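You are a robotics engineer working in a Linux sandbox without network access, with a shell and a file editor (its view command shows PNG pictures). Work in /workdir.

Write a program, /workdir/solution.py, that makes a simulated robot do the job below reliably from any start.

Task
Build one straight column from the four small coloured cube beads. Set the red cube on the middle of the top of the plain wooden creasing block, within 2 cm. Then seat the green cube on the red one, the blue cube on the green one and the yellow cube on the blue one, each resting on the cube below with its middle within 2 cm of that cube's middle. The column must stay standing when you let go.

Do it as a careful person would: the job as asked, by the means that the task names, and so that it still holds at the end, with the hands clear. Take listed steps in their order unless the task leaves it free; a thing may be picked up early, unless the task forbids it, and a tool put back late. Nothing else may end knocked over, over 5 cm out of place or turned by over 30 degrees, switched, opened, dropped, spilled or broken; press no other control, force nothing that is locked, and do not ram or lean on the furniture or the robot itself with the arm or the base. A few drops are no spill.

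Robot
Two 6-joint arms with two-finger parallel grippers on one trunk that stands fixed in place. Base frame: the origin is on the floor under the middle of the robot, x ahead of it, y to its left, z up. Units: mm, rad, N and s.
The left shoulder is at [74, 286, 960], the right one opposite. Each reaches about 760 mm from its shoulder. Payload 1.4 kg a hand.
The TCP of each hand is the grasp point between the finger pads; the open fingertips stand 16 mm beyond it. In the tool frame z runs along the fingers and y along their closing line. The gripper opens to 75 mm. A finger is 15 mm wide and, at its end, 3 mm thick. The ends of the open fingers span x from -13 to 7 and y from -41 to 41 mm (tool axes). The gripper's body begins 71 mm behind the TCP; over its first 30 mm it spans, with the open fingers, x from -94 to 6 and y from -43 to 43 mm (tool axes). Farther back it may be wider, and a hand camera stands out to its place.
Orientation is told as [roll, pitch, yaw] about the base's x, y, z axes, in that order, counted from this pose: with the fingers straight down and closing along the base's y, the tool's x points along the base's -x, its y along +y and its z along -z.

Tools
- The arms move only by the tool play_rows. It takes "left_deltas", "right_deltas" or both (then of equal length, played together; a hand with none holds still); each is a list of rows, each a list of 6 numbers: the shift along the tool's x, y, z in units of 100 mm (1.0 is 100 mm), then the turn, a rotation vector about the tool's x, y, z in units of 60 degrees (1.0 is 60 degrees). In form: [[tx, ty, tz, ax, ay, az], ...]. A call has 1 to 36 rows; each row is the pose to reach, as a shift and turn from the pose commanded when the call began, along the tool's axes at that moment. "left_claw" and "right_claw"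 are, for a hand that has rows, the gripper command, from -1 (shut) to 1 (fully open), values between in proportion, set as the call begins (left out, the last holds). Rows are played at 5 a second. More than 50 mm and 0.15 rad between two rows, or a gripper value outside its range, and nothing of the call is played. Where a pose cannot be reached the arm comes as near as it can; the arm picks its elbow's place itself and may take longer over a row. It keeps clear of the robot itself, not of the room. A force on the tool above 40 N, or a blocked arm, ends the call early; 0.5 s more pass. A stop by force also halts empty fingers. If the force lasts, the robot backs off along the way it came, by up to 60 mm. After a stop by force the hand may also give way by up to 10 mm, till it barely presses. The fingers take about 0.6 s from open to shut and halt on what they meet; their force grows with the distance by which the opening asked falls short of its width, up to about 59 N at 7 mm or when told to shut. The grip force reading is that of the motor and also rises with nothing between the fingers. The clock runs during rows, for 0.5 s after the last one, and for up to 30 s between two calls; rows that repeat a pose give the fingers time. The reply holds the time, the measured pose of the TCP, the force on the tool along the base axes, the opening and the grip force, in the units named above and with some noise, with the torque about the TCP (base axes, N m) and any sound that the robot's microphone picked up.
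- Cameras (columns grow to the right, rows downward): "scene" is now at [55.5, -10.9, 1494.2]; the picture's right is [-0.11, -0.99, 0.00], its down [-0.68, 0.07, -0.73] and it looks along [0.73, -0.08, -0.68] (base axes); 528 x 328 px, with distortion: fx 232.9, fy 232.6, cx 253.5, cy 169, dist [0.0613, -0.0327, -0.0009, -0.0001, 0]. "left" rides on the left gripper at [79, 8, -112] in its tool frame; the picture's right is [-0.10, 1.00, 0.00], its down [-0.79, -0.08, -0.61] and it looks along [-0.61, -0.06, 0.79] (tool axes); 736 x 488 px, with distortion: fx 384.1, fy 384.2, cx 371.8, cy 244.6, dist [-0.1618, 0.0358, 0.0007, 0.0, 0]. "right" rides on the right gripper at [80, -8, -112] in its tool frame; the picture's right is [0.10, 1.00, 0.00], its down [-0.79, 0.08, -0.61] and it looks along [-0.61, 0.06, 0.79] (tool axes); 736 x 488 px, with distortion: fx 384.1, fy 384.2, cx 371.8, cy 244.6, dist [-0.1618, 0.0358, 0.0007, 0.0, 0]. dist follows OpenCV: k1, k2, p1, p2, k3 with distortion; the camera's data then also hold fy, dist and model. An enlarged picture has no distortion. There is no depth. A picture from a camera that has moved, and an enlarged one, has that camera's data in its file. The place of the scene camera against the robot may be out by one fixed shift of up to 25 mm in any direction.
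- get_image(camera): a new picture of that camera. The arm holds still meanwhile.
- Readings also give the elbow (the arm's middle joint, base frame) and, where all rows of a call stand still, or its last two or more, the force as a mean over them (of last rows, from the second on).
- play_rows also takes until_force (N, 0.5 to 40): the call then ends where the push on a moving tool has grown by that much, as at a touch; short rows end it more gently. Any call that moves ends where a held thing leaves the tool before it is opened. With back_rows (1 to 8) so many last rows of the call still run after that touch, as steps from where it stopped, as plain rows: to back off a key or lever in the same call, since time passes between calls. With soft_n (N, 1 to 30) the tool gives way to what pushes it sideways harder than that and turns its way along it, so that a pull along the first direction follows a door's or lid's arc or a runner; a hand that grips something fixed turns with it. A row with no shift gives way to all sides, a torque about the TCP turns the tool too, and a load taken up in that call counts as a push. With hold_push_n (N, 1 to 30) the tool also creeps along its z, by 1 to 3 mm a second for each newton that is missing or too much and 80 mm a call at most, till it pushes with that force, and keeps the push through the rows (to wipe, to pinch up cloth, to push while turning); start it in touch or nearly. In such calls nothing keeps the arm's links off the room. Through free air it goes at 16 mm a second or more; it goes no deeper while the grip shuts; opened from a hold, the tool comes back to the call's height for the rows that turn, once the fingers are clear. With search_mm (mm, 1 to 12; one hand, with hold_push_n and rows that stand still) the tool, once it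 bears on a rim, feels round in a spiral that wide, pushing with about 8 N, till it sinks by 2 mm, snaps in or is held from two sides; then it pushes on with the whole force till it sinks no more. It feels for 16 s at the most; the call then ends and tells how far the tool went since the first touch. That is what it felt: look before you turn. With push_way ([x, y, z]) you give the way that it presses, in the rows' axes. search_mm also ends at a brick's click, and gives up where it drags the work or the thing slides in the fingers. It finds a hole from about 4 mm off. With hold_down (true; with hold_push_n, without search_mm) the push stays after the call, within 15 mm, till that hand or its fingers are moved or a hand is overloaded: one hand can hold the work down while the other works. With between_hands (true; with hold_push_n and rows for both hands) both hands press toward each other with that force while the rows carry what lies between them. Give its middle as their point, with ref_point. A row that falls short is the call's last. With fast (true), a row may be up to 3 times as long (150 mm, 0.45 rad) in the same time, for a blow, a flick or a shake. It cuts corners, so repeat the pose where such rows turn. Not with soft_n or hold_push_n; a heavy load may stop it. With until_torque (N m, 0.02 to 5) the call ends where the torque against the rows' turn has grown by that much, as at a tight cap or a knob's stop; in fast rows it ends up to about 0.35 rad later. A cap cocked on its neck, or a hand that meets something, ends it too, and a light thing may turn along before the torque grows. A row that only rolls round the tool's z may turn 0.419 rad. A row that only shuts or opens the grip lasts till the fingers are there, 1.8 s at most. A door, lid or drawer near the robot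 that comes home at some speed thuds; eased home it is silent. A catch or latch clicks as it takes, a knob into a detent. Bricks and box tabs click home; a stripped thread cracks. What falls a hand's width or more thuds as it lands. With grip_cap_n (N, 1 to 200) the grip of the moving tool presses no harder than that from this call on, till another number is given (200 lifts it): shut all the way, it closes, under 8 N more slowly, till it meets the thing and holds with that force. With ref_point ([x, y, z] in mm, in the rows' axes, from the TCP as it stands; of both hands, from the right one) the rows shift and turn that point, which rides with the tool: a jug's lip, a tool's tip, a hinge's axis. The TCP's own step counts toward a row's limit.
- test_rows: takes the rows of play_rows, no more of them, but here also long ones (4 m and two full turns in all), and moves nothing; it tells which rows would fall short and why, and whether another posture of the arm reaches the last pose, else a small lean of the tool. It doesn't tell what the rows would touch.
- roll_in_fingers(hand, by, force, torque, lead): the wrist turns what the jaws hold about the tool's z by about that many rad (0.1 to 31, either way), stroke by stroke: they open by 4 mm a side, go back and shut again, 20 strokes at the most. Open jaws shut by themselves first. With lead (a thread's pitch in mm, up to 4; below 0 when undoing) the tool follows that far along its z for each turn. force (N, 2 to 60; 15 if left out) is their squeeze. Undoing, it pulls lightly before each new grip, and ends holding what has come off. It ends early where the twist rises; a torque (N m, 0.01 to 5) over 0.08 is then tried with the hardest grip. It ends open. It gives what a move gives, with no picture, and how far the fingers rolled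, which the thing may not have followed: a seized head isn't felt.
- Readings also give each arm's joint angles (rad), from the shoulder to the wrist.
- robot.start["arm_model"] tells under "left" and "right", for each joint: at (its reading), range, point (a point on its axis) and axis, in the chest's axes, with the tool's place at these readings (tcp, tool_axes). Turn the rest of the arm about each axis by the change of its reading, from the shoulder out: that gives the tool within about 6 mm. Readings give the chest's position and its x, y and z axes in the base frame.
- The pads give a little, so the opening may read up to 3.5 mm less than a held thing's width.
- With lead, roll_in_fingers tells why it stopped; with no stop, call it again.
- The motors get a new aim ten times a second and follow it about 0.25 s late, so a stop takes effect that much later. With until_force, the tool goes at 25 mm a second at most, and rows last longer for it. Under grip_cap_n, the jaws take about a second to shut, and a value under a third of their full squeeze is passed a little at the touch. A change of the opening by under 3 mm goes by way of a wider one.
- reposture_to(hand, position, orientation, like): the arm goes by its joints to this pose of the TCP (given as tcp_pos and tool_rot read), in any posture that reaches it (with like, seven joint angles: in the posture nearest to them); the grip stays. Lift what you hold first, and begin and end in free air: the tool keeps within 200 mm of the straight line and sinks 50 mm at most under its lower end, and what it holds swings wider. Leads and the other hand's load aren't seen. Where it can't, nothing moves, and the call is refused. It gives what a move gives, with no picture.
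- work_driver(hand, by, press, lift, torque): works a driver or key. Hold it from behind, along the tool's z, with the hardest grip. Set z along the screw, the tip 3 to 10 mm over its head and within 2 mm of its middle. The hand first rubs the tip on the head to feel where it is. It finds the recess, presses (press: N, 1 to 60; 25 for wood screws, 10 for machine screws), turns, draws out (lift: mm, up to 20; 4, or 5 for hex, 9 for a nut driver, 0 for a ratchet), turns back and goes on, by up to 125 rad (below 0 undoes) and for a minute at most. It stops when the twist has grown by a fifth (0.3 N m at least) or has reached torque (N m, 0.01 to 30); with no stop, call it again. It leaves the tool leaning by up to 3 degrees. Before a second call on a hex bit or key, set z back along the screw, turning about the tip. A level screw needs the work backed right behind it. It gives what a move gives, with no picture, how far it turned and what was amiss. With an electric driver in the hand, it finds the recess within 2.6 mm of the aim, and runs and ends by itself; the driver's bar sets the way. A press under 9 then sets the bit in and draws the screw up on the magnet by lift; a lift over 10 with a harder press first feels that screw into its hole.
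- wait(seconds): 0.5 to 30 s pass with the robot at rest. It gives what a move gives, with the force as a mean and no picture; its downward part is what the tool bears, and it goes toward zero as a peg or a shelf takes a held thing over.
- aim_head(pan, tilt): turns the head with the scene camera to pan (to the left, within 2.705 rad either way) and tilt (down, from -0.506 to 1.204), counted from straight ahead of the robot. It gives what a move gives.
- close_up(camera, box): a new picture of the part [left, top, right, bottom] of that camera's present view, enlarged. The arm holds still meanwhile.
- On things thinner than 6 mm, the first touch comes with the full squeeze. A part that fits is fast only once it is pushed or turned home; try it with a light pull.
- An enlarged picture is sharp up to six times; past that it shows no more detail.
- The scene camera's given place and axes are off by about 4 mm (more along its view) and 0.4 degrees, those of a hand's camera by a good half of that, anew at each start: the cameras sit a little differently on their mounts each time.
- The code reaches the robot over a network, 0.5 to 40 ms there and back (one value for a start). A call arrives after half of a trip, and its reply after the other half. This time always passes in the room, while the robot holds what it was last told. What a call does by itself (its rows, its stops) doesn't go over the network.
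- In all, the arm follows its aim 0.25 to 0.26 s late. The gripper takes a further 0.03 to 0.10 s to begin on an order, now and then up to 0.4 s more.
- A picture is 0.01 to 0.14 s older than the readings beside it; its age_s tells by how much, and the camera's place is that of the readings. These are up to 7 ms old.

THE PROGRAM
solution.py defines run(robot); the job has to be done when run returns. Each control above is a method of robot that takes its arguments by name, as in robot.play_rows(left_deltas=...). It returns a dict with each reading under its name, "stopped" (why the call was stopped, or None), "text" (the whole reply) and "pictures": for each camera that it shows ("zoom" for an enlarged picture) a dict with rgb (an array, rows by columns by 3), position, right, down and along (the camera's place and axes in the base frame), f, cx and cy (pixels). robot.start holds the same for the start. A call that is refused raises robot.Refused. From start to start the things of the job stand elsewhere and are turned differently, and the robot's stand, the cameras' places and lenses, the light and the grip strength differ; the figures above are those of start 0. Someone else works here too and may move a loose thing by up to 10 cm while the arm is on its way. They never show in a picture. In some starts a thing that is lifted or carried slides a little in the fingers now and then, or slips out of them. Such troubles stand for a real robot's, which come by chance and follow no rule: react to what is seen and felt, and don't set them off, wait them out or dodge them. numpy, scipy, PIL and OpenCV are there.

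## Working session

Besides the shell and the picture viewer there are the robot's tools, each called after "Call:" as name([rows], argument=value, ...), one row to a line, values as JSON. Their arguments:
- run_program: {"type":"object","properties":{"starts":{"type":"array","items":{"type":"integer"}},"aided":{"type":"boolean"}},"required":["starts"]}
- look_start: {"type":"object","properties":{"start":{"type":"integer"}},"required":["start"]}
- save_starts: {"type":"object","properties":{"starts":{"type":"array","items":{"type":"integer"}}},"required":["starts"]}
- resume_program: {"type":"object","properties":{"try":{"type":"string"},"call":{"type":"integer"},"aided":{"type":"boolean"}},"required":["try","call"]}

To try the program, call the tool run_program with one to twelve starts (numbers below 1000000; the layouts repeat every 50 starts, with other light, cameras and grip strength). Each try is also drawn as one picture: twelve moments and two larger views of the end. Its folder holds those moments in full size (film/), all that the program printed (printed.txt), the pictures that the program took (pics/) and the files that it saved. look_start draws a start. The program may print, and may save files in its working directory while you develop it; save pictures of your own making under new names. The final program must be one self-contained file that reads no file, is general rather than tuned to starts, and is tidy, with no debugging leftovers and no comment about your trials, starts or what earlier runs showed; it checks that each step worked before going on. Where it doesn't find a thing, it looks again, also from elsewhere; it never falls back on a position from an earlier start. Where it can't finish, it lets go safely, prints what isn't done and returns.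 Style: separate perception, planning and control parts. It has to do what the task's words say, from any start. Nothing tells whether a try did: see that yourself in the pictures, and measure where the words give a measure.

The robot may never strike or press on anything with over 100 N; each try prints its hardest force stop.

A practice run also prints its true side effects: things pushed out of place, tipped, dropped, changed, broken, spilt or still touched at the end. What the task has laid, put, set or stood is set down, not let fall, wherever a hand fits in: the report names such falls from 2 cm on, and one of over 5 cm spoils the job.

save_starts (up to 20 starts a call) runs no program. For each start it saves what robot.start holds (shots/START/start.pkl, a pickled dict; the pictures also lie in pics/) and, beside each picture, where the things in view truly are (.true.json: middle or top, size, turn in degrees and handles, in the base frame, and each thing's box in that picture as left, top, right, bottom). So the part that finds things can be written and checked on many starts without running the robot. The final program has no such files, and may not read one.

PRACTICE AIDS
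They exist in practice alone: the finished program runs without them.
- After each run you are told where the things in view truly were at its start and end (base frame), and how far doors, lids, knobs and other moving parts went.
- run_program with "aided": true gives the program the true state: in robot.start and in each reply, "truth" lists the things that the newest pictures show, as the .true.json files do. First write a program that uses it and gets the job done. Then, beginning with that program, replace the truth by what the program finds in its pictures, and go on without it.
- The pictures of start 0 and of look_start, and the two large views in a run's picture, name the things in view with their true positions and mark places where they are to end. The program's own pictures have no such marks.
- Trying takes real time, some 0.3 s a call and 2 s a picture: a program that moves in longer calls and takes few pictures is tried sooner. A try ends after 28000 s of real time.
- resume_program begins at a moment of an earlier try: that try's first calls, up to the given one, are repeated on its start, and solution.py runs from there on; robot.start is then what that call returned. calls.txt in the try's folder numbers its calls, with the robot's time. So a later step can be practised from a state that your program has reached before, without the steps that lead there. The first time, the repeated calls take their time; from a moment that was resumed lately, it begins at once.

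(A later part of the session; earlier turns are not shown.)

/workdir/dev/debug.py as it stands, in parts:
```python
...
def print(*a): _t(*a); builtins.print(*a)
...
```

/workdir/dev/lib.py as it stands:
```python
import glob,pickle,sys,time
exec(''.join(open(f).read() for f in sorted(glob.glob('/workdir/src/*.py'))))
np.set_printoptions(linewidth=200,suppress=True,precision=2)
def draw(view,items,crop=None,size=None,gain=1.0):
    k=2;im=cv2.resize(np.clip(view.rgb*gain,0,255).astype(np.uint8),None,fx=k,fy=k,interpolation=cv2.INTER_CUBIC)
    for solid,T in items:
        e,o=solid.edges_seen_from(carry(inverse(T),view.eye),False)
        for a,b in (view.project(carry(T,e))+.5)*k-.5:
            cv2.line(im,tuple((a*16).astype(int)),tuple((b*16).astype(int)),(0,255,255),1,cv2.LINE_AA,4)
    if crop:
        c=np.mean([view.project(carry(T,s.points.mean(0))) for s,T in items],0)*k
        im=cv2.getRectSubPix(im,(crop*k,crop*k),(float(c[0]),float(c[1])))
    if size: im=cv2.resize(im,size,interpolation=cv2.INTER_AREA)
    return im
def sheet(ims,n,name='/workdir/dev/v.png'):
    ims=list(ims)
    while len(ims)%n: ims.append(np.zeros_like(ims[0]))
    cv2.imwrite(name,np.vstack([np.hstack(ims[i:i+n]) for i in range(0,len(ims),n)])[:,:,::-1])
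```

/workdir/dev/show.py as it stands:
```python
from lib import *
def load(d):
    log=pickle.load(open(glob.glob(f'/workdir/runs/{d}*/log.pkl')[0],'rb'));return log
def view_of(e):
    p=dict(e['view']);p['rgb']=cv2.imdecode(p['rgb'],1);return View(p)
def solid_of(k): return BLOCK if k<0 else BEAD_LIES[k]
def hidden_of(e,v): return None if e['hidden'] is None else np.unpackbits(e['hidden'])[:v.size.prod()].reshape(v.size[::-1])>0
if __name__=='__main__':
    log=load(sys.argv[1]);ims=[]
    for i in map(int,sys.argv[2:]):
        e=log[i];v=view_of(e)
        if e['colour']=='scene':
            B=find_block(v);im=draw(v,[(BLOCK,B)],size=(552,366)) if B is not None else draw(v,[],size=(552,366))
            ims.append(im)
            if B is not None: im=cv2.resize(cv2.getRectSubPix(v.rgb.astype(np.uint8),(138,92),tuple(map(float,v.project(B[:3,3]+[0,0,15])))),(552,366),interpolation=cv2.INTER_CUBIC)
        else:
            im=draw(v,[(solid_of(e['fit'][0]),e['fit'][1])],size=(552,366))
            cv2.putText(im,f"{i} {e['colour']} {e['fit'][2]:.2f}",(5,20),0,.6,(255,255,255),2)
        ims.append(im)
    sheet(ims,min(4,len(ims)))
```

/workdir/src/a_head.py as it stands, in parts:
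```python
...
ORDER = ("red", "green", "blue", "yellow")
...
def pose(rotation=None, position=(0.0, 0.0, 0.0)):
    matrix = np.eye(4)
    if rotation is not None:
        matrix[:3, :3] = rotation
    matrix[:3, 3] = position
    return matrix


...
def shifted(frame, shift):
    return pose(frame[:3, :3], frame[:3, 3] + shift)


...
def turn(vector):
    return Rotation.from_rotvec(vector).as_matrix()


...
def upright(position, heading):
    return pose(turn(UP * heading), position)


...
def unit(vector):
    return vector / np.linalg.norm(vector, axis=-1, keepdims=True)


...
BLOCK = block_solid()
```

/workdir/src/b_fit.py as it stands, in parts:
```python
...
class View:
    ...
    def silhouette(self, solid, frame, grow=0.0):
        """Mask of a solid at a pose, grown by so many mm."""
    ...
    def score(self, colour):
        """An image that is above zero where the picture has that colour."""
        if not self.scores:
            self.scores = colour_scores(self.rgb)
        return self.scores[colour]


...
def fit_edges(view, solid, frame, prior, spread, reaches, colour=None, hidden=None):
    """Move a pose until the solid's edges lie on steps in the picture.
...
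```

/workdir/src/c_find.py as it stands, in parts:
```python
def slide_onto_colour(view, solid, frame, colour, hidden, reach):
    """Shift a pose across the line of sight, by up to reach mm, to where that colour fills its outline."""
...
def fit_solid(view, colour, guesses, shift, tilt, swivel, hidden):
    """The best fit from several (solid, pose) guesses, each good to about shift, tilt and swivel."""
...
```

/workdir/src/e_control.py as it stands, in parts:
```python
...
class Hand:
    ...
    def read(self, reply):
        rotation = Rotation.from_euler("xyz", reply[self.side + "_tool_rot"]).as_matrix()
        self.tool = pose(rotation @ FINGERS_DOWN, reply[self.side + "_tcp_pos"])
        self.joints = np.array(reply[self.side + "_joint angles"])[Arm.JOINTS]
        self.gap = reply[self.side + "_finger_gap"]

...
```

```bash
cd /workdir && ls runs/026* | head -40; for d in runs/026*54*; do cat $d/printed.txt; cut -c1-190 $d/trace.txt | head -70; done
```

```text
runs/026_start51:
calls.txt
film
film.png
log.pkl
pics
printed.txt
solution.py
trace.txt

runs/026_start54:
calls.txt
film
film.png
log.pkl
pics
printed.txt
solution.py
trace.txt

runs/026_start64:
calls.txt
film
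film.png
log.pkl
pics
printed.txt
solution.py
trace.txt

runs/026_start72:
calls.txt
film
film.png
log.pkl
pics
printed.txt
solution.py
trace.txt

Setback: nothing red of the right shape is where it was seen.
Setback: nothing red of the right shape is where it was seen.
The column of four beads stands on the block.
  left n13 at [338.2 399.4 984.8] moved [  3.8 194.8  26.3] lag [-1.8 -0.6 -0.2] ang 0.011 lean 25 gap 75.2 F [-2. -2. -2.] hw [ 5 11  6  5] ld [ -5 -11   6  -5] sp 138 
  right n17 at [ 339.9 -398.8  984. ] moved [  78.8 -348.8    1.1] lag [-0.1  1.2 -1. ] ang 0.007 lean 25 gap 75.1 F [-3.  2. -2.] hw [ 5 11  6  5] ld [ -5 -11   6  -5] sp 138 
call 3 t 8.4
SURVEY#0 block [474.9 208.3] 66 column 0 [] loose {'red': [454.0, 142.0, 746.0], 'green': [484.0, 105.0, 746.0], 'blue': [434.0, -42.0, 746.0], 'yellow': [546.0, -1.0, 746.0]}
plan red fetch right cost 1.3 radial 592 lean 35 swing 29 skew -0 ()
  right n26 at [453.2 140.7 874. ] moved [ 113.3  539.6 -110. ] lag [-0.9 -1.7  4. ] ang 0.006 lean 49 gap 75.1 F [-3. -4.  0.] hw [ 5 11  6  5] ld [ 5 11 -6 -5] sp 76 
calibrate right True [3.  0.3 2.7]
  right n5 at [455.8 143.7 817.5] moved [  3.1   3.4 -52.3] lag [1.7 1.2 9.5] ang 0.013 lean 50 gap 30.2 F [ 0. -1.  2.] hw [ 5 11 12  5] ld [ 4 11 12 -5] sp 88 
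    fit#1 red k0 sup 0.41 at [493.4 147.9 806.7] d [39.4  5.8 40.7] tilt [-0.6 -0.3] drot [  0.4  -0.5 -19.8] f685
    fit#2 red k2 sup 0.34 at [492.5 146.4 807.6] d [-0.9 -1.5  0.9] tilt [-1.3 -1.2] drot [ 0.9 -0.7  0.7] f2173
Setback: nothing red of the right shape is where it was seen.
  right n7 at [454.  140.2 906.4] moved [-1.2 -3.  89.1] lag [ -0.1  -2.3 -13.6] ang 0.023 lean 48 gap 30.2 F [-2. -3. -4.] hw [ 5 11  6  5] ld [  5 -11  -6   5] sp 59 
  right n26 at [ 339.6 -398.   983.2] moved [-114.4 -538.2   76.9] lag [-0.4  2.  -1.8] ang 0.006 lean 26 gap 30.2 F [-2.  3. -2.] hw [ 5 11  6  5] ld [ -5 -11   6   5] sp 134 
call 18 t 30.3
SURVEY#3 block [474.8 208.3] 66 column 0 [] loose {'red': [454.0, 142.0, 746.0], 'green': [484.0, 105.0, 746.0], 'blue': [434.0, -42.0, 746.0], 'yellow': [546.0, -1.0, 746.0]}
plan red fetch right cost 2.0 radial 592 lean 35 swing 29 skew -0 ()
  right n26 at [453.2 140.2 873.2] moved [ 113.6  538.2 -110. ] lag [-0.8 -2.2  3.2] ang 0.006 lean 49 gap 30.2 F [-3. -4.  0.] hw [ 5 11  6  5] ld [ 5 11 -6 -5] sp 75 
  right n5 at [455.8 143.8 817.3] moved [  2.6   3.6 -55.9] lag [1.8 1.3 9.3] ang 0.013 lean 50 gap 30.2 F [ 0. -0.  2.] hw [ 5 11 12  5] ld [ 5 11 12 -5] sp 88 
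    fit#4 red k0 sup 0.57 at [501.4 122.  813.2] d [ 47.5 -20.1  47.2] tilt [1.9 2.8] drot [-2.3  2.4 24. ] f571
    fit#5 red k1 sup 0.45 at [502.  122.8 812.6] d [ 0.6  0.8 -0.6] tilt [2.2 6.7] drot [-3.9  0.3 -0.4] f2103
Setback: nothing red of the right shape is where it was seen.
  right n7 at [453.9 139.9 907.9] moved [-1.6 -3.3 90.9] lag [ -0.1  -2.6 -12.1] ang 0.017 lean 48 gap 30.2 F [ 5.  4. -2.] hw [ 5 11  6  5] ld [  5 -11  -6   5] sp 59 
  right n26 at [ 340.4 -399.4  985.5] moved [-113.5 -539.4   77.6] lag [0.4 0.6 0.5] ang 0.005 lean 26 gap 30.2 F [-2.  2. -1.] hw [ 5 11  6  5] ld [ -5 -11   6   5] sp 134 
call 32 t 53.4
SURVEY#6 block [474.8 208.3] 66 column 0 [] loose {'red': [454.0, 142.0, 746.0], 'green': [484.0, 105.0, 746.0], 'blue': [434.0, -42.0, 746.0], 'yellow': [546.0, -1.0, 746.0]}
plan red fetch right cost 2.8 radial 592 lean 40 swing 31 skew 0 ()
  right n26 at [454.7 141.  875.6] moved [ 114.3  540.5 -109.9] lag [ 0.8 -1.2  5.6] ang 0.009 lean 45 gap 30.2 F [-4. -3.  1.] hw [ 5 11  6  5] ld [ 5 11 -6 -5] sp 48 
  right n5 at [456.7 143.1 818.7] moved [  2.1   2.  -57. ] lag [ 2.8  0.8 10.7] ang 0.013 lean 45 gap 30.2 F [-0. -0.  1.] hw [ 5 11 12  5] ld [ 5 11 12 -5] sp 62 
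    fit#7 red k0 sup 0.95 at [434.3 128.2 736.9] d [-19.6 -14.  -29.1] tilt [1.1 1. ] drot [-0.9  1.2  8.8] f459
    fit#8 red k0 sup 0.90 at [434.1 127.8 737.5] d [-0.2 -0.4  0.5] tilt [1.7 1.4] drot [-0.5  0.6 -0.1] f1871
plan red direct right cost 3.8 radial 568 lean 48 swing 39 skew -0 (array([-19.8, -14.5,  -8.5]),)
  right n8 at [441.  129.6 788.6] moved [-15.7 -12.9 -29.9] lag [1.5 2.5 7.1] ang 0.013 lean 48 gap 30.2 F [-0.  1.  1.] hw [ 3 13 12  5] ld [ -3 -13  12  -5] sp 79 
    fit#9 red k0 sup 0.91 at [436.2 128.2 736.6] d [ 2.1  0.4 -0.8] tilt [2.8 1.4] drot [0.1 1.1 0.7] f1999
  > error [-1.1 -1.7 54.9] rot [-2.4 -0.6 -1.2]
  right n9 at [437.6 129.6 748.9] moved [ -3.    0.8 -39.5] lag [-1.2 -0.1  4.1] ang 0.003 lean 47 gap 30.2 F [-4. -3.  2.] hw [3 6 3 2] ld [-3  6 -3  2] sp 69 
    fit#10 red k0 sup 0.89 at [437.2 129.9 737.3] d [1.  1.7 0.7] tilt [2.5 1.4] drot [-0.  -0.3 -0. ] f2191
  > error [-1.6  0.1 14.7] rot [0.9 0.4 0.3]
  right n4 at [439.9 134.7 744.1] moved [ 2.4  5.7 -4.9] lag [4.1 2.4 9.5] ang 0.015 lean 48 gap 30.2 F [-1. -2.  2.] hw [ 3  6 12  9] ld [ 3  6 12 -9] sp 73 
    fit#11 red k0 sup 0.87 at [435.6 131.7 737.2] d [-1.7  1.8 -0.1] tilt [2.5 1.4] drot [ 0.  -0.   0.2] f2233
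  > error [ 1.7 -4.1 10.3] rot [-0.3 -0.3  0.2]
  right n4 at [432.7 130.2 734.4] moved [-7.3 -3.7 -9.8] lag [-0.8 -2.  -6.5] ang 0.012 lean 47 gap 30.2 F [ 3.  3. -1.] hw [ 3 12 12  9] ld [  3 -12  12  -9] sp 77 
    fit#12 red k0 sup 0.88 at [436.1 132.4 737.3] d [0.5 0.6 0.1] tilt [2.5 1.2] drot [ 0.2 -0.1 -0.4] f2266
  > error [-3.3  3.2 -0. ] rot [0.3 0.4 0.3]
  right n4 at [431.3 129.2 739. ] moved [-1.3 -0.2  4.5] lag [ -3.8  -4.3 -12.1] ang 0.017 lean 47 gap 30.2 F [-1.  1. -3.] hw [ 3 12 12  8] ld [  3 -12  -6   8] sp 75 
    fit#13 red k0 sup 0.87 at [436.  132.7 737.4] d [-0.1  0.3  0.1] tilt [2.4 1.2] drot [-0.  -0.1 -0.1] f2227
  > error [-4.6  4.6  4.5] rot [0.6 0.6 0.5]
  right n4 at [439.4 136.3 749. ] moved [8.1 7.7 9.8] lag [2.  0.5 7. ] ang 0.017 lean 48 gap 30.2 F [-3. -4.  1.] hw [ 3 18 12  8] ld [  3  18 -12   8] sp 67 
    fit#14 red k0 sup 0.87 at [435.5 131.5 737.2] d [-0.5 -1.2 -0.2] tilt [2.5 1.4] drot [-0.2  0.1  0.4] f2186
  > error [ 3.4 -3.1 14.8] rot [-0.1 -0.1  0.1]
  right n5 at [433.8 131.  737.2] moved [ -5.4  -4.6 -11.6] lag [3.4 1.8 9.7] ang 0.015 lean 47 gap 30.2 F [1. 0. 2.] hw [ 3 18 10  9] ld [ 3 18 10 -9] sp 75 
    fit#15 red k0 sup 0.88 at [436.1 131.9 736.8] d [ 0.6  0.4 -0.4] tilt [2.6 1.4] drot [0.1 0.1 0.3] f2262
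  > error [-2.   2.3  3.2] rot [ 0.2  0.4 -0.3]
  right n4 at [435.9 133.7 740.3] moved [2.2 3.4 3.1] lag [0.9 0.6 4.7] ang 0.011 lean 47 gap 30.2 F [-4. -3.  2.] hw [ 3 18  6  7] ld [ 2 18 -6  7] sp 69 
    fit#16 red k0 sup 0.86 at [435.7 132.2 737. ] d [-0.3  0.3  0.1] tilt [2.6 1.3] drot [ 0.  -0.1 -0.5] f2249
  > error [ 0.3 -0.1  6. ] rot [0.4 0.5 0.3]
  right n4 at [435.9 133.6 737.7] moved [-0.   0.7 -2.3] lag [2.  1.6 8.3] ang 0.009 lean 47 gap 30.2 F [-2. -2.  2.] hw [ 3 18  7 10] ld [  2  18   7 -10] sp 71 
    fit#17 red k0 sup 0.84 at [436.  132.1 736.9] d [ 0.2 -0.2 -0.1] tilt [2.5 1.3] drot [ 0.  -0.  -0.1] f2230
  > error [0.3 0.  3.7] rot [0.4 0.6 0.4]
  right n3 at [435.  132.5 733.6] moved [-1.  -0.2 -4. ] lag [1.2 0.8 6.9] ang 0.005 lean 47 gap 30.2 F [-2. -2.  1.] hw [ 3 18  8 10] ld [  2  18   8 -10] sp 72 
    fit#18 red k0 sup 0.86 at [436.1 131.9 737.1] d [ 0.2 -0.2  0.2] tilt [2.7 1.3] drot [0.  0.2 0.4] f2266
  > error [-0.5  1.  -0.6] rot [ 0.5  0.8 -0. ]
take
  right n2 at [434.7 131.  732.7] moved [-0.2 -0.6 -0.8] lag [-0.2 -0.6 -0.8] ang 0.002 lean 47 gap 30.2 F [ 4.  2. -2.] hw [ 3 18  8 10] ld [1 7 8 7] sp 71 
  right n7 at [434.4 130.9 732.3] moved [-0.3 -0.1 -0.4] lag [-0.5 -0.8 -1.2] ang 0.003 lean 47 gap 11.6 F [-1. -0.  0.] hw [ 3 18  9 10] ld [1 7 9 4] sp 71 
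  right n4 at [431.  128.4 751.2] moved [-3.4 -2.5 18.9] lag [ -3.9  -3.3 -11.1] ang 0.020 lean 46 gap 11.6 F [ 1.  0. -2.] hw [ 3 15 10 10] ld [  0 -15  10  10] sp 70 
taken 11.6
    fit#19 red k0 sup 0.97 at [431.4 129.5 756.5] d [0.1 0.8 0.9] tilt [3.9 2. ] drot [-0.1  0.3 -0.3] f2268
    fit#20 red k0 sup 0.97 at [431.4 129.5 756.5] d [-0.  0.  0.] tilt [3.8 2. ] drot [-0.  -0.  -0.1] f2276
  right n4 at [432.  128.1 782.5] moved [ 1.1  0.3 31.4] lag [ -2.9  -3.6 -11.5] ang 0.022 lean 46 gap 11.6 F [ 0.  1. -2.] hw [ 3 15  3 10] ld [  1 -15  -3  10] sp 67 
  right n13 at [476.2 207.1 801. ] moved [44.2 79.1 18.5] lag [2.2 0.2 7. ] ang 0.012 lean 49 gap 11.6 F [-3. -5.  1.] hw [ 5 11  6  5] ld [ 5 11 -6 -5] sp 35 
```

```bash
cd /workdir/dev && rm -f v.png && python3 show.py 026_start54 0 1 4 7 25 28 && sed -n 70,100p ../runs/026_start54/trace.txt | cut -c1-190
```

```text
  right n13 at [476.2 207.1 801. ] moved [44.2 79.1 18.5] lag [2.2 0.2 7. ] ang 0.012 lean 49 gap 11.6 F [-3. -5.  1.] hw [ 5 11  6  5] ld [ 5 11 -6 -5] sp 35 
  right n7 at [476.2 207.2 801. ] moved [0.  0.1 0. ] lag [2.2 0.3 7. ] ang 0.012 lean 49 gap 11.6 F [-4. -6.  0.] hw [ 5 11  6  5] ld [ 5 11 -6 -5] sp 35 
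    fit#21 red k0 sup 0.93 at [476.2 207.4 806.1] d [-0.1 -0.3  0.1] tilt [-0.5 -0.3] drot [ 0.  -0.1 -0.1] f2273
    fit#22 wood k-1 sup 0.70 at [469.2 220.8 740.8] d [ -5.7  12.5 -14.7] tilt [-0.6  2.5] drot [-2.5 -0.6  0.1] f342
    fit#23 wood k-1 sup 0.62 at [471.1 224.2 738.4] d [ 1.9  3.4 -2.4] tilt [1.  0.9] drot [ 1.6  1.7 -0.1] f835
  right n12 at [470.2 221.4 773.8] moved [ -5.4  15.1 -26.8] lag [ 1.8 -1.1  8. ] ang 0.011 lean 46 gap 11.6 F [-4. -4.  1.] hw [ 5 11  6  2] ld [ 5 11 -6  2] sp 19 
    fit#24 red k0 sup 0.94 at [470.9 222.5 778.7] d [ 0.2  0.4 -0.2] tilt [1.8 2. ] drot [-0.8  0.3 -0.1] f2273
    fit#25 wood k-1 sup 0.41 at [472.6 220.8 743.6] d [ 1.5 -3.4  5.2] tilt [ 1.4 -0.8] drot [1.7 0.4 1. ] f875
  > error [ 0.6  3.3 29. ] rot [-1.1  2.6 -1.3]
  right n9 at [474.5 219.7 759.2] moved [  4.6  -1.2 -14.2] lag [-1.9  1.1 -0.4] ang 0.006 lean 49 gap 11.6 F [ 2.  4. -1.] hw [ 5 19 12 10] ld [ -5 -19  12 -10] sp 30 
    fit#26 red k0 sup 0.91 at [474.8 220.  764.5] d [-0.2 -0.6  0.2] tilt [ 0.8 -1.6] drot [ 0.9 -0.5  0.4] f2246
    fit#27 wood k-1 sup 0.39 at [474.  216.6 746.6] d [ 1.4 -4.2  3. ] tilt [ 0.9 -0.4] drot [-0.4 -0.4  0.1] f920
    fit#28 wood k-1 sup 0.38 at [473.  212.7 742.5] d [ 0.4 -8.1 -1. ] tilt [ 0.4 -0.5] drot [-0.3 -0.9 -2.3] f743
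    fit#29 wood k-1 sup 0.47 at [465.8 202.9 750.9] d [-7.3 -9.8  8.3] tilt [1.3 0.6] drot [-1.1  0.9  0.6] f814
  > error [18.9  1.4  7.8] rot [ 0.7 -2.1  1.8]
  right n6 at [466.7 204.3 755.5] moved [ -7.4 -14.8  -3.3] lag [-0.9  2.5 -4.4] ang 0.005 lean 49 gap 11.6 F [ 4.  5. -1.] hw [ 5 19 12 10] ld [ -5 -19  12 -10] sp 48 
    fit#30 red k0 sup 0.93 at [467.  204.7 760.8] d [ 0.   0.2 -0. ] tilt [ 0.9 -1.8] drot [-0.1  0.1 -0. ] f2273
    fit#31 wood k-1 sup 0.71 at [461.3 196.  754.2] d [-4.5 -6.9  3.3] tilt [2.2 2.3] drot [-1.7  0.9 -0.3] f1015
  > error [10.  -0.2  1.2] rot [ 1.  -4.1  2. ]
  right n5 at [464.7 201.7 756.9] moved [-1.5 -2.   1.6] lag [ -5.3  -2.8 -14.9] ang 0.026 lean 48 gap 11.6 F [-1.  0. -2.] hw [ 5 19  8  2] ld [ -3 -19  -8   2] sp 45 
    fit#32 red k0 sup 0.93 at [465.3 202.1 762.3] d [ 0.  0. -0.] tilt [ 1.7 -0.8] drot [-0.1 -0.1 -0.1] f2273
    fit#33 wood k-1 sup 0.85 at [460.9 196.2 755.1] d [-0.4  0.1  0.9] tilt [2.1 1.4] drot [ 0.9 -0.   0.6] f992
  > error [ 7.1 -0.5  1.6] rot [ 0.7 -2.1  1.2]
  right n3 at [464.8 201.4 761.9] moved [0.4 0.3 5.1] lag [ -5.4  -3.3 -15.4] ang 0.026 lean 48 gap 11.6 F [ 1. -0. -2.] hw [ 5 19  8  2] ld [ -3 -19  -8   2] sp 44 
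    fit#34 red k0 sup 0.93 at [465.3 201.6 767.3] d [ 0. -0.  0.] tilt [ 1.7 -0.8] drot [ 0.1  0.  -0.1] f2273
    fit#35 wood k-1 sup 0.87 at [460.6 195.5 755. ] d [-0.3 -0.7 -0.1] tilt [2.1 1.7] drot [-0.2 -0.1  0. ] f945
  > error [ 7.1 -0.7  6.6] rot [ 1.  -2.3  1.1]
  right n5 at [459.9 195.  761.3] moved [-4.6 -5.6 -0.5] lag [ -3.3  -0.8 -11. ] ang 0.014 lean 48 gap 11.6 F [ 2.  4. -2.] hw [ 5 19  4  2] ld [ -2 -19   4  -2] sp 53 
    fit#36 red k0 sup 0.94 at [460.3 195.3 766.9] d [ 0. -0.  0.] tilt [ 1.5 -0.8] drot [ 0.  -0.1 -0.2] f2273
    fit#37 wood k-1 sup 0.87 at [460.3 195.7 754.5] d [-0.3  0.2 -0.6] tilt [2.  1.6] drot [ 0. -0.  0.] f1033
  > error [-0.9 -0.1  6.4] rot [ 0.8 -2.4  1.1]
```

View /workdir/dev/v.png

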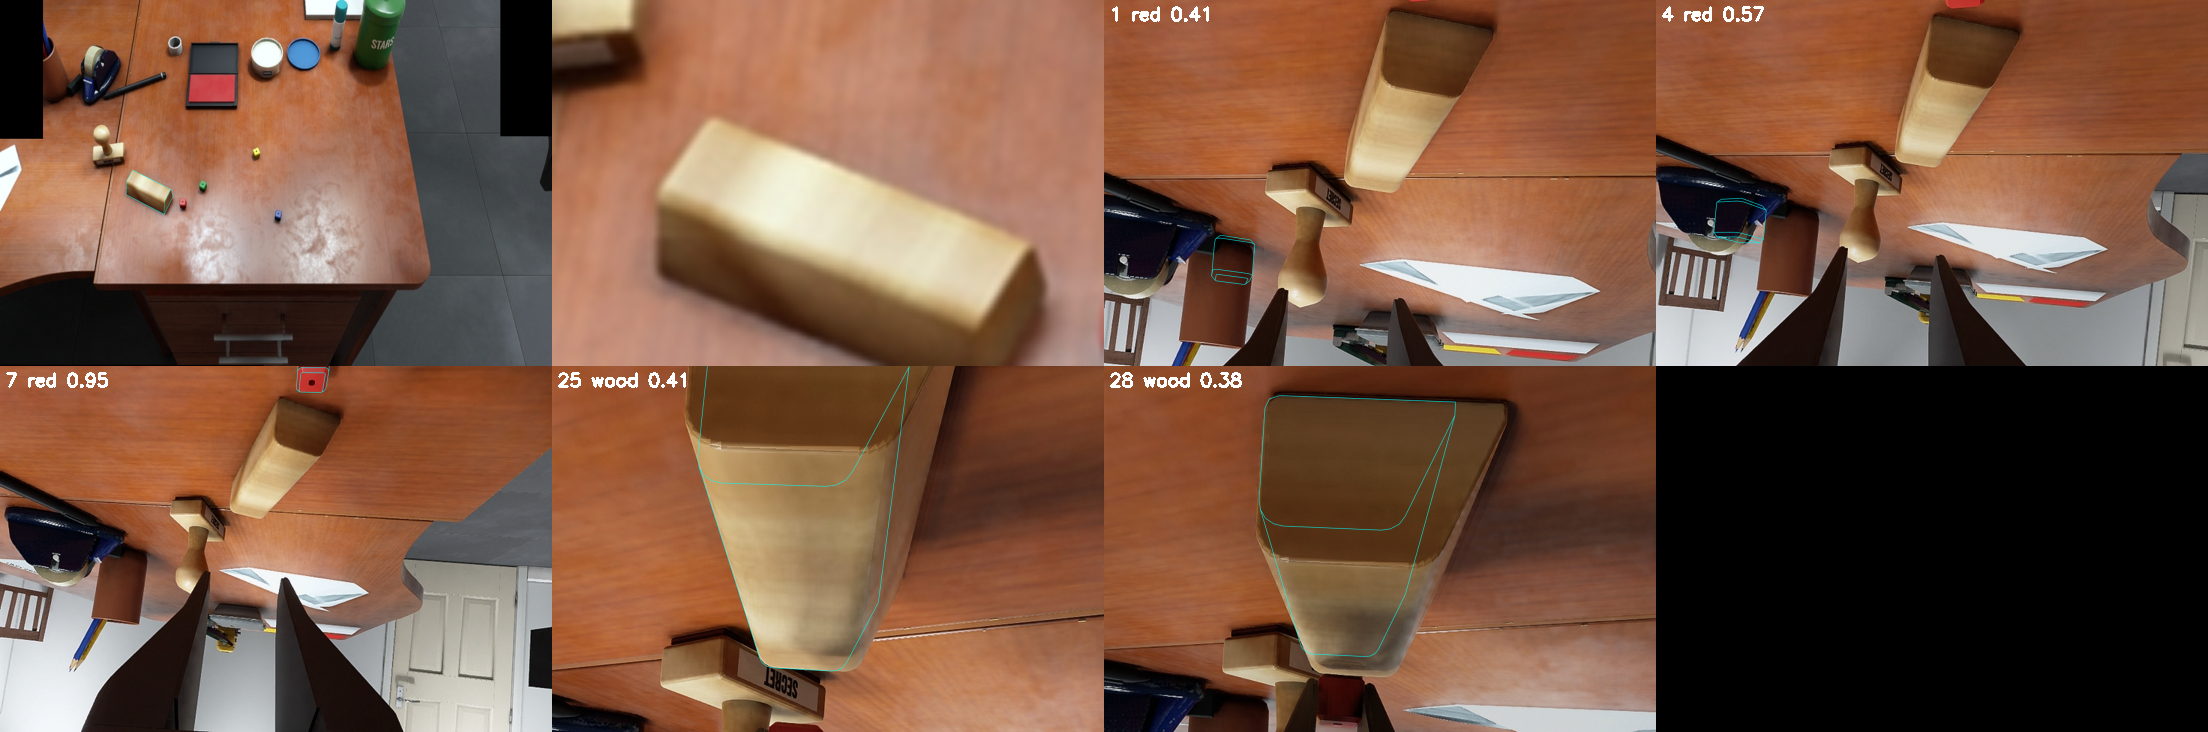

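```bash
cd /workdir/dev && cat > t22.py <<'EOF'
from show import *
import os,sys
from multiprocessing import Pool
def job(d):
    log=pickle.load(open(d+'/log.pkl','rb'));out=[]
    for i,e in enumerate(log):
        if e['colour'] in('scene',): continue
        if len(e['guesses']) in (2,3) and e['spread'][0]>6.5:
            for j in (i,i+1):
                if j>=len(log) or log[j]['colour']=='scene': continue
                q=log[j];v=view_of(q);h=hidden_of(q,v);s=solid_of(q['fit'][0]);P=q['fit'][1]
                shown=v.silhouette(s,P)&~h
                c=(v.score(q['colour'])[shown]>-0.03).mean() if shown.any() else 0
                if j==i: continue
                dd=P[:3,3]-e['guesses'][0][1][:3,3]
                out.append((os.path.basename(d),j,q['colour'],q['fit'][2],c,np.linalg.norm(dd),e['spread'][0]*3))
    return out
if __name__=='__main__':
    ds=[d for d in sorted(glob.glob('/workdir/runs/0[12]*')) if os.path.exists(d+'/log.pkl') and int(os.path.basename(d)[:3])>=14]
    with Pool(4) as p: R=sum(p.map(job,ds),[])
    print(len(R))
    for col in ORDER+('wood',):
        r=[x for x in R if x[2]==col]
        print(col,len(r),'sup',np.percentile([x[3] for x in r],[0,5,10,50]).round(2),'col',np.percentile([x[4] for x in r],[0,5,10,50]).round(2))
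    for x in R:
        if x[3]<0.65 or x[4]<0.55 or x[5]>0.8*x[6]: print(x[0],x[1],x[2],np.round(x[3:],2))
EOF
nproc; python3 t22.py
```

```text
2
332
red 69 sup [0.13 0.45 0.47 0.91] col [0.   0.89 0.94 0.97]
green 71 sup [0.84 0.85 0.88 0.92] col [0.74 0.83 0.88 0.96]
blue 102 sup [0.01 0.86 0.87 0.91] col [0.   0.89 0.95 0.98]
yellow 61 sup [0.   0.01 0.06 0.91] col [0.   0.   0.   0.98]
wood 29 sup [0.62 0.84 0.85 0.92] col [0.93 0.94 0.96 0.98]
018_start76 193 yellow [ 0.   0.  30.5 45. ]
018_start76 196 yellow [ 0.01  0.   17.51 45.  ]
018_start76 199 yellow [ 0.01  0.   23.98 45.  ]
018_start76 202 yellow [ 0.06  0.   16.79 45.  ]
018_start76 205 yellow [ 0.07  0.   16.49 45.  ]
018_start76 208 yellow [ 0.06  0.   13.14 45.  ]
018_start76 211 yellow [ 0.01  0.   10.9  45.  ]
018_start76 214 yellow [ 0.47  0.28 54.02 45.  ]
018_start76 231 blue [ 0.99  0.98 43.64 45.  ]
018_start76 254 yellow [ 0.43  0.21 54.38 45.  ]
018_start76 257 yellow [ 0.43  0.28 55.34 45.  ]
018_start76 260 yellow [ 0.39  0.12 41.45 45.  ]
018_start76 263 yellow [ 0.02  0.   18.37 45.  ]
018_start76 266 yellow [ 0.02  0.   16.84 45.  ]
018_start76 269 yellow [ 0.95  0.97 39.27 45.  ]
018_start76 280 blue [ 0.91  0.98 42.91 45.  ]
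020_start76 142 yellow [ 0.88  0.99 47.29 45.  ]
020_start76 161 red [ 0.9   0.95 37.93 45.  ]
020_start76 262 blue [ 0.02  0.   17.48 45.  ]
020_start76 268 blue [ 0.02  0.   17.79 45.  ]
020_start76 271 blue [ 0.01  0.   12.02 45.  ]
020_start76 283 blue [ 0.83  0.76 59.4  45.  ]
020_start76 292 green [ 0.94  0.99 43.64 45.  ]
020_start76 311 yellow [ 0.94  0.98 48.28 45.  ]
020_start80 117 red [ 0.48  0.99 22.64 45.  ]
020_start80 120 red [ 0.61  0.98 29.52 45.  ]
020_start80 123 red [ 0.5   0.96 24.88 45.  ]
020_start80 126 red [ 0.46  0.95 28.21 45.  ]
020_start80 129 red [ 0.47  0.94  9.41 45.  ]
020_start80 133 red [ 0.13  0.   16.64 45.  ]
020_start80 137 red [ 0.51  0.95 29.02 45.  ]
020_start80 140 red [ 0.47  0.94 16.46 45.  ]
020_start80 143 red [ 0.42  0.89 22.86 45.  ]
020_start80 147 red [ 0.45  0.96 23.29 45.  ]
025_start80 202 blue [ 0.94  0.99 40.02 45.  ]
026_start54 2 red [ 0.34  0.34 56.93 45.  ]
026_start54 5 red [ 0.45  0.49 69.67 55.  ]
026_start54 23 wood [ 0.62  1.   23.6  65.  ]
```

```bash
cd /workdir/dev && cat lib.py | head -40 && cat > t23.py <<'EOF'
from show import *
import os,sys,time
from multiprocessing import Pool
def fit2(view, colour, guesses, shift, tilt, swivel, hidden):
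    more=[(s,shifted(g,k*shift*unit(g[:3,3]-view.eye))) for s,g in guesses for k in (-1.3,1.3)]
    return fit_solid(view,colour,guesses+more,shift,tilt,swivel,hidden)
def job(d):
    log=pickle.load(open(d+'/log.pkl','rb'));out=[];rng=np.random.default_rng(1)
    for i,e in enumerate(log):
        if e['colour']=='wood' and len(e['guesses'])==2:
            v=view_of(e);h=hidden_of(e,v);v2=view_of(log[i+1]);h2=hidden_of(log[i+1],v2);T=log[i+1]['fit'][1]
            if log[i+1]['fit'][2]<0.7:
                T=pose(T[:3,:3],[459,195,753])
                T=fit_solid(v,'wood',[(BLOCK,T)],6,.05,.1,h);print('truth',T.support,T.pose[:3,3]);T=T.pose
            for n in range(4):
                G=pose(turn(rng.normal(size=3)*[.03,.03,.06])@T[:3,:3],T[:3,3]+unit(rng.normal(size=3))*28)
                res=[]
                for f in (fit_solid,fit2):
                    a=f(v,'wood',[(BLOCK,G@upright([0,0,0],s)) for s in (0,np.pi)],15,.05,.2,h)
                    b=fit_solid(v2,'wood',[(BLOCK,a.pose)],6,.05,.1,h2)
                    res+=[a.support,np.linalg.norm((a.pose-T)[:3,3]),b.support,np.linalg.norm((b.pose-T)[:3,3])]
                out.append((os.path.basename(d),i,res))
            break
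    return out
if __name__=='__main__':
    ds=[d for d in sorted(glob.glob('/workdir/runs/0[12]*')) if os.path.exists(d+'/log.pkl') and int(os.path.basename(d)[:3])>=14]
    with Pool(2) as p: R=sum(p.map(job,ds),[])
    A=np.array([r[2] for r in R]);print(len(A),(A[:,[1,3,5,7]]>4).sum(axis=0))
    for r in R:
        if max(r[2][3],r[2][7])>4: print(r[0],r[1],np.round(r[2],2))
EOF
time python3 t23.py
```

```text
import glob,pickle,sys,time
exec(''.join(open(f).read() for f in sorted(glob.glob('/workdir/src/*.py'))))
np.set_printoptions(linewidth=200,suppress=True,precision=2)
def draw(view,items,crop=None,size=None,gain=1.0):
    k=2;im=cv2.resize(np.clip(view.rgb*gain,0,255).astype(np.uint8),None,fx=k,fy=k,interpolation=cv2.INTER_CUBIC)
    for solid,T in items:
        e,o=solid.edges_seen_from(carry(inverse(T),view.eye),False)
        for a,b in (view.project(carry(T,e))+.5)*k-.5:
            cv2.line(im,tuple((a*16).astype(int)),tuple((b*16).astype(int)),(0,255,255),1,cv2.LINE_AA,4)
    if crop:
        c=np.mean([view.project(carry(T,s.points.mean(0))) for s,T in items],0)*k
        im=cv2.getRectSubPix(im,(crop*k,crop*k),(float(c[0]),float(c[1])))
    if size: im=cv2.resize(im,size,interpolation=cv2.INTER_AREA)
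    return im
def sheet(ims,n,name='/workdir/dev/v.png'):
    ims=list(ims)
    while len(ims)%n: ims.append(np.zeros_like(ims[0]))
    cv2.imwrite(name,np.vstack([np.hstack(ims[i:i+n]) for i in range(0,len(ims),n)])[:,:,::-1])
108 [19 18  5  5]
014_start14 11 [ 0.76 23.71  0.66 22.69  0.88  2.98  0.92  0.  ]
017_start7 12 [ 0.62 29.38  0.67 31.29  0.81  1.04  0.84  0.06]
018_start59 11 [ 0.62 21.58  0.68 28.02  0.9   1.03  0.89  0.02]
018_start59 11 [ 0.65 32.28  0.51 34.25  0.91  1.02  0.89  0.01]
018_start76 11 [ 0.72 26.    0.65 24.83  0.87  1.1   0.93  0.  ]
018_start80 17 [ 0.62 17.21  0.68  8.38  0.89  1.73  0.94  0.  ]
018_start86 16 [ 0.69 48.27  0.58 35.98  0.91  0.07  0.9   0.03]
020_start76 11 [ 0.72 25.94  0.64 25.29  0.88  1.06  0.92  0.01]
020_start80 14 [ 0.62 11.95  0.74  4.88  0.89  1.07  0.92  0.01]
025_start76 17 [ 0.73 25.85  0.66 25.05  0.87  1.07  0.92  0.01]
025_start80 11 [ 0.67 13.04  0.69  6.04  0.87  2.12  0.94  0.01]
026_start51 11 [ 0.56 19.77  0.54 13.6   0.88  1.76  0.85  0.02]
026_start54 22 [ 0.71 12.51  0.62 20.19  0.73 21.95  0.65 26.25]
026_start54 22 [ 0.6  18.56  0.62 17.04  0.71 11.83  0.62 20.11]
026_start54 22 [ 0.71 11.95  0.62 20.28  0.72 20.83  0.65 25.62]
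026_start54 22 [ 0.7   6.5   0.72 10.61  0.7   6.5   0.72 10.61]
026_start64 12 [0.66 5.01 0.67 4.22 0.88 1.4  0.92 0.02]
026_start64 12 [ 0.71 21.51  0.59 19.3   0.71 22.62  0.59 20.04]
real	1m21.670s
user	2m22.236s
sys	0m1.481s
```

```bash
cd /workdir/dev && cat > t23.py <<'EOF'
from show import *
import os,sys,time
from multiprocessing import Pool
def fit_v(view, colour, guesses, shift, tilt, swivel, hidden, reaches, depths=(0,)):
    spread = [shift, shift, shift, tilt, tilt, swivel]
    def polish(solid, start, guess):
        fit = fit_edges(view, solid, start, guess, spread, [7, 5, 3, 2.5, 2.5], None, hidden)
        shown = view.silhouette(solid, fit.pose) & ~hidden
        coloured = (view.score(colour)[shown] > -0.03).mean() if shown.any() else 0.0
        return fit._replace(support=fit.support * min(1.0, 0.25 + 2.0 * coloured)), guess
    tries = []
    for solid, guess in guesses:
      for k in depths:
        g=shifted(guess,k*shift*unit(guess[:3,3]-view.eye))
        slid = slide_onto_colour(view, solid, g, colour, hidden, 3 * shift)
        outlined = fit_edges(view, solid, slid, guess, spread, reaches, colour, hidden).pose
        tries += [polish(solid, start, guess) for start in (g, slid, outlined)]
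    fit, guess = max(tries, key=lambda attempt: attempt[0].support)
    sight = fit.pose[:3, 3] - view.eye
    tries += [polish(fit.solid, shifted(fit.pose, part * sight), guess) for part in (-0.05, -0.025, 0.025)]
    return max((fit for fit, _ in tries), key=lambda fit: fit.support)
V=[dict(reaches=[60,45,32,22,14,8,5]),dict(reaches=[22,22,22,14,14,8,5]),dict(reaches=[45,32,22,14,8,5],depths=(-1.3,0,1.3)),dict(reaches=[22,14,8,5],depths=(-2,-1,0,1,2))]
def job(d):
    log=pickle.load(open(d+'/log.pkl','rb'));out=[];rng=np.random.default_rng(1)
    for i,e in enumerate(log):
        if e['colour']=='wood' and len(e['guesses'])==2:
            v=view_of(e);h=hidden_of(e,v);v2=view_of(log[i+1]);h2=hidden_of(log[i+1],v2);T=log[i+1]['fit'][1]
            if log[i+1]['fit'][2]<0.7:
                T=pose(T[:3,:3],[459,195,753])
                T=fit_solid(v,'wood',[(BLOCK,T)],6,.05,.1,h);print('truth',T.support,T.pose[:3,3]);T=T.pose
            for n in range(4):
                G=pose(turn(rng.normal(size=3)*[.03,.03,.06])@T[:3,:3],T[:3,3]+unit(rng.normal(size=3))*28)
                res=[]
                for kw in V:
                    a=fit_v(v,'wood',[(BLOCK,G@upright([0,0,0],s)) for s in (0,np.pi)],15,.05,.2,h,**kw)
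                    res+=[a.support,np.linalg.norm((a.pose-T)[:3,3])]
                out.append((os.path.basename(d),i,res))
            break
    return out
if __name__=='__main__':
    ds=[d for d in sorted(glob.glob('/workdir/runs/0[12]*')) if os.path.exists(d+'/log.pkl') and int(os.path.basename(d)[:3])>=14]
    with Pool(2) as p: R=sum(p.map(job,ds),[])
    A=np.array([r[2] for r in R]);print(len(A),(A[:,[1,3,5,7]]>4).sum(axis=0))
    for r in R:
        if max(r[2][1],r[2][5],r[2][7])>4: print(r[0],r[1],np.round(r[2],2))
EOF
time python3 t23.py
```

```text
truth 0.7979612861309086 [461.49 206.12 747.37]
108 [17 16  8  6]
014_start14 11 [ 0.76 23.71  0.76 23.71  0.88  3.02  0.88  3.03]
018_start59 11 [ 0.72  7.57  0.62 24.02  0.91  1.01  0.91  1.01]
018_start76 11 [ 0.72 26.    0.72 26.    0.87  1.13  0.88  1.04]
018_start80 17 [ 0.62 17.21  0.62 17.21  0.89  1.57  0.89  1.57]
018_start80 17 [0.62 8.12 0.89 1.83 0.89 1.84 0.89 1.83]
020_start76 11 [ 0.72 25.94  0.72 25.94  0.88  1.09  0.88  1.07]
020_start80 14 [ 0.62 11.95  0.62 11.95  0.89  0.92  0.89  0.92]
025_start76 17 [ 0.73 25.85  0.73 25.85  0.87  1.11  0.87  1.11]
025_start80 11 [ 0.67 13.04  0.67 13.04  0.88  0.2   0.88  0.23]
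025_start80 11 [ 0.59 18.85  0.88  2.25  0.66 16.4   0.88  2.26]
026_start51 11 [ 0.64 18.11  0.56 19.97  0.88  1.94  0.88  1.83]
026_start54 22 [ 0.71 12.48  0.71 12.5   0.72 18.18  0.72 20.23]
026_start54 22 [ 0.71 10.93  0.61 18.52  0.71 10.92  0.71 10.93]
026_start54 22 [ 0.71 11.75  0.71 11.88  0.71 11.72  0.71 11.43]
026_start54 22 [ 0.71 10.84  0.71 10.84  0.71 10.84  0.7   6.51]
026_start64 12 [ 0.7  20.94  0.64  5.67  0.71 21.18  0.7  20.94]
026_start64 12 [ 0.71 21.49  0.71 21.53  0.71 21.53  0.71 21.51]
026_start64 12 [ 0.88  1.32  0.88  1.32  0.7  20.88  0.88  1.33]
real	2m31.708s
user	4m26.529s
sys	0m1.221s
```

```bash
cd /workdir/dev && cat > t24.py <<'EOF'
from show import *
ims=[]
for d,i in (('026_start64',12),('026_start54',22),('014_start14',11),('025_start80',11)):
    log=load(d);e=log[i];v=view_of(e)
    ims.append(draw(v,[(BLOCK,log[i+1]['fit'][1]),],size=(480,320)))
    s=np.clip(v.score('wood')/0.15,-1,1)
    ims.append(cv2.resize(np.dstack([(s*127+128).astype(np.uint8)]*3),(480,320)))
sheet(ims,4)
EOF
rm -f v.png; python3 t24.py
```

```text
(no output)
```

View /workdir/dev/v.png

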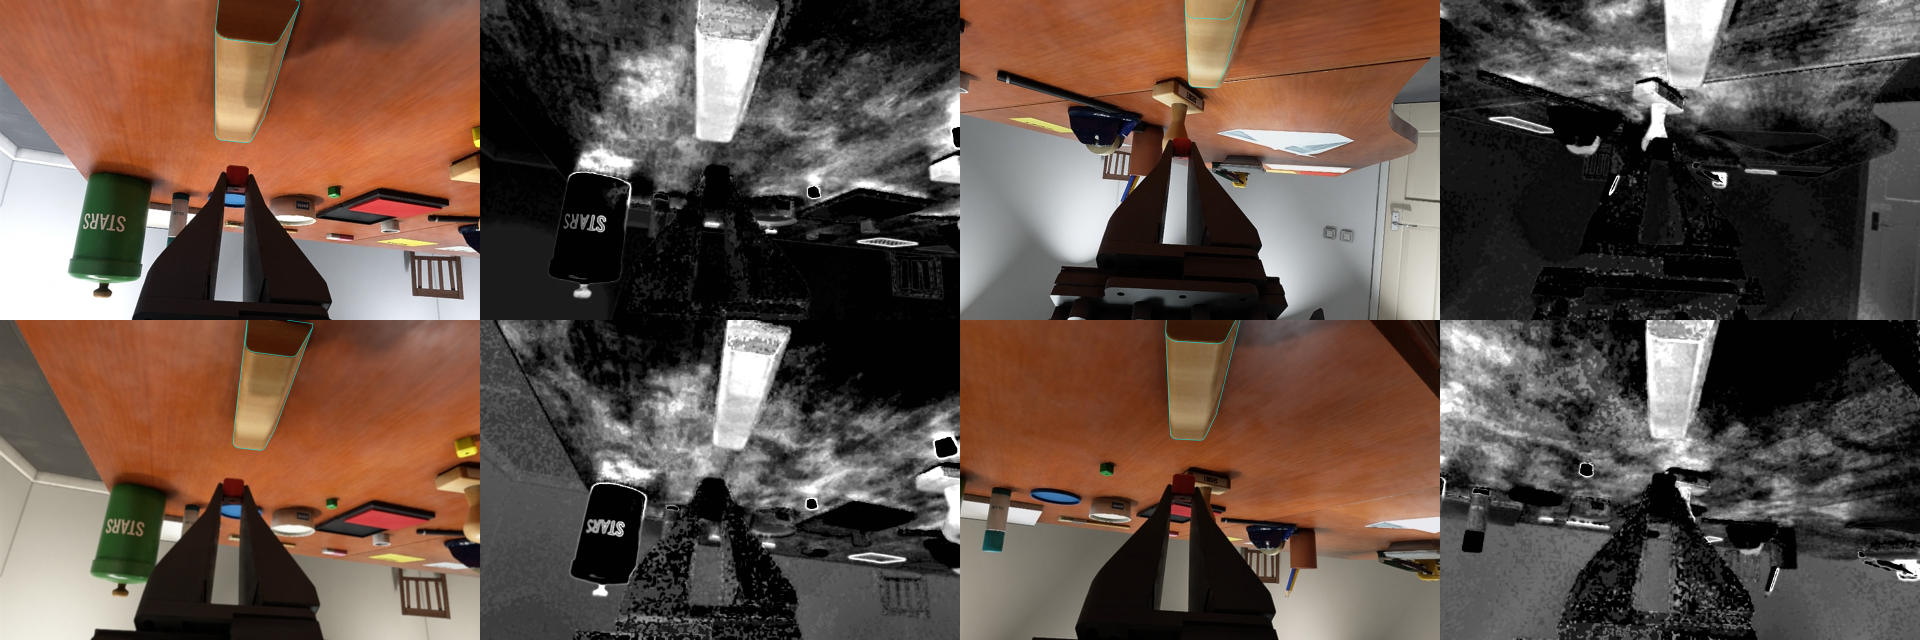

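```bash
cd /workdir/dev && python3 - <<'EOF'
import glob,re,numpy as np,os
R={}
for d in sorted(glob.glob('/workdir/runs/0*')):
    n=int(os.path.basename(d)[:3])
    if n<14 or not os.path.exists(d+'/trace.txt'): continue
    L=open(d+'/trace.txt').read().split('\n')
    for a,b in zip(L,L[1:]):
        m=re.match(r'    fit#(\d+) (\w+) k\S+ sup (\S+)',a)
        if m and b.startswith('  > error'): R.setdefault(m[2],[]).append((float(m[3]),os.path.basename(d),m[1]))
for c,r in R.items():
    s=np.array([x[0] for x in r]);print(c,len(s),np.percentile(s,[0,1,2,5,50]).round(2),[x for x in sorted(r)[:14] if x[0]<0.66])
EOF
```

```text
red 428 [0.42 0.44 0.46 0.7  0.88] [(0.42, '025_start80', '3'), (0.43, '018_start80', '8'), (0.44, '018_start80', '11'), (0.44, '020_start80', '6'), (0.44, '020_start80', '7'), (0.45, '018_start80', '12'), (0.45, '020_start80', '10'), (0.46, '018_start80', '10'), (0.46, '018_start80', '9'), (0.46, '020_start80', '8'), (0.48, '018_start80', '13'), (0.48, '020_start80', '9'), (0.49, '020_start80', '130'), (0.5, '018_start80', '7')]
wood 195 [0.41 0.7  0.74 0.75 0.89] [(0.41, '026_start54', '25'), (0.47, '026_start54', '29')]
green 531 [0.41 0.51 0.63 0.81 0.91] [(0.41, '026_start83', '44'), (0.41, '026_start83', '63'), (0.44, '026_start83', '45'), (0.45, '026_start83', '89'), (0.5, '026_start83', '72'), (0.51, '026_start83', '54'), (0.52, '026_start83', '43'), (0.56, '026_start83', '88'), (0.58, '026_start83', '53'), (0.59, '026_start83', '62'), (0.61, '026_start83', '80'), (0.64, '026_start83', '71'), (0.65, '026_start83', '79')]
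blue 654 [0.7  0.75 0.78 0.82 0.9 ] []
yellow 332 [0.48 0.61 0.67 0.8  0.9 ] [(0.48, '018_start76', '218'), (0.58, '018_start76', '169'), (0.58, '026_start72', '134'), (0.61, '018_start76', '167'), (0.61, '018_start76', '219'), (0.63, '018_start76', '168')]
```

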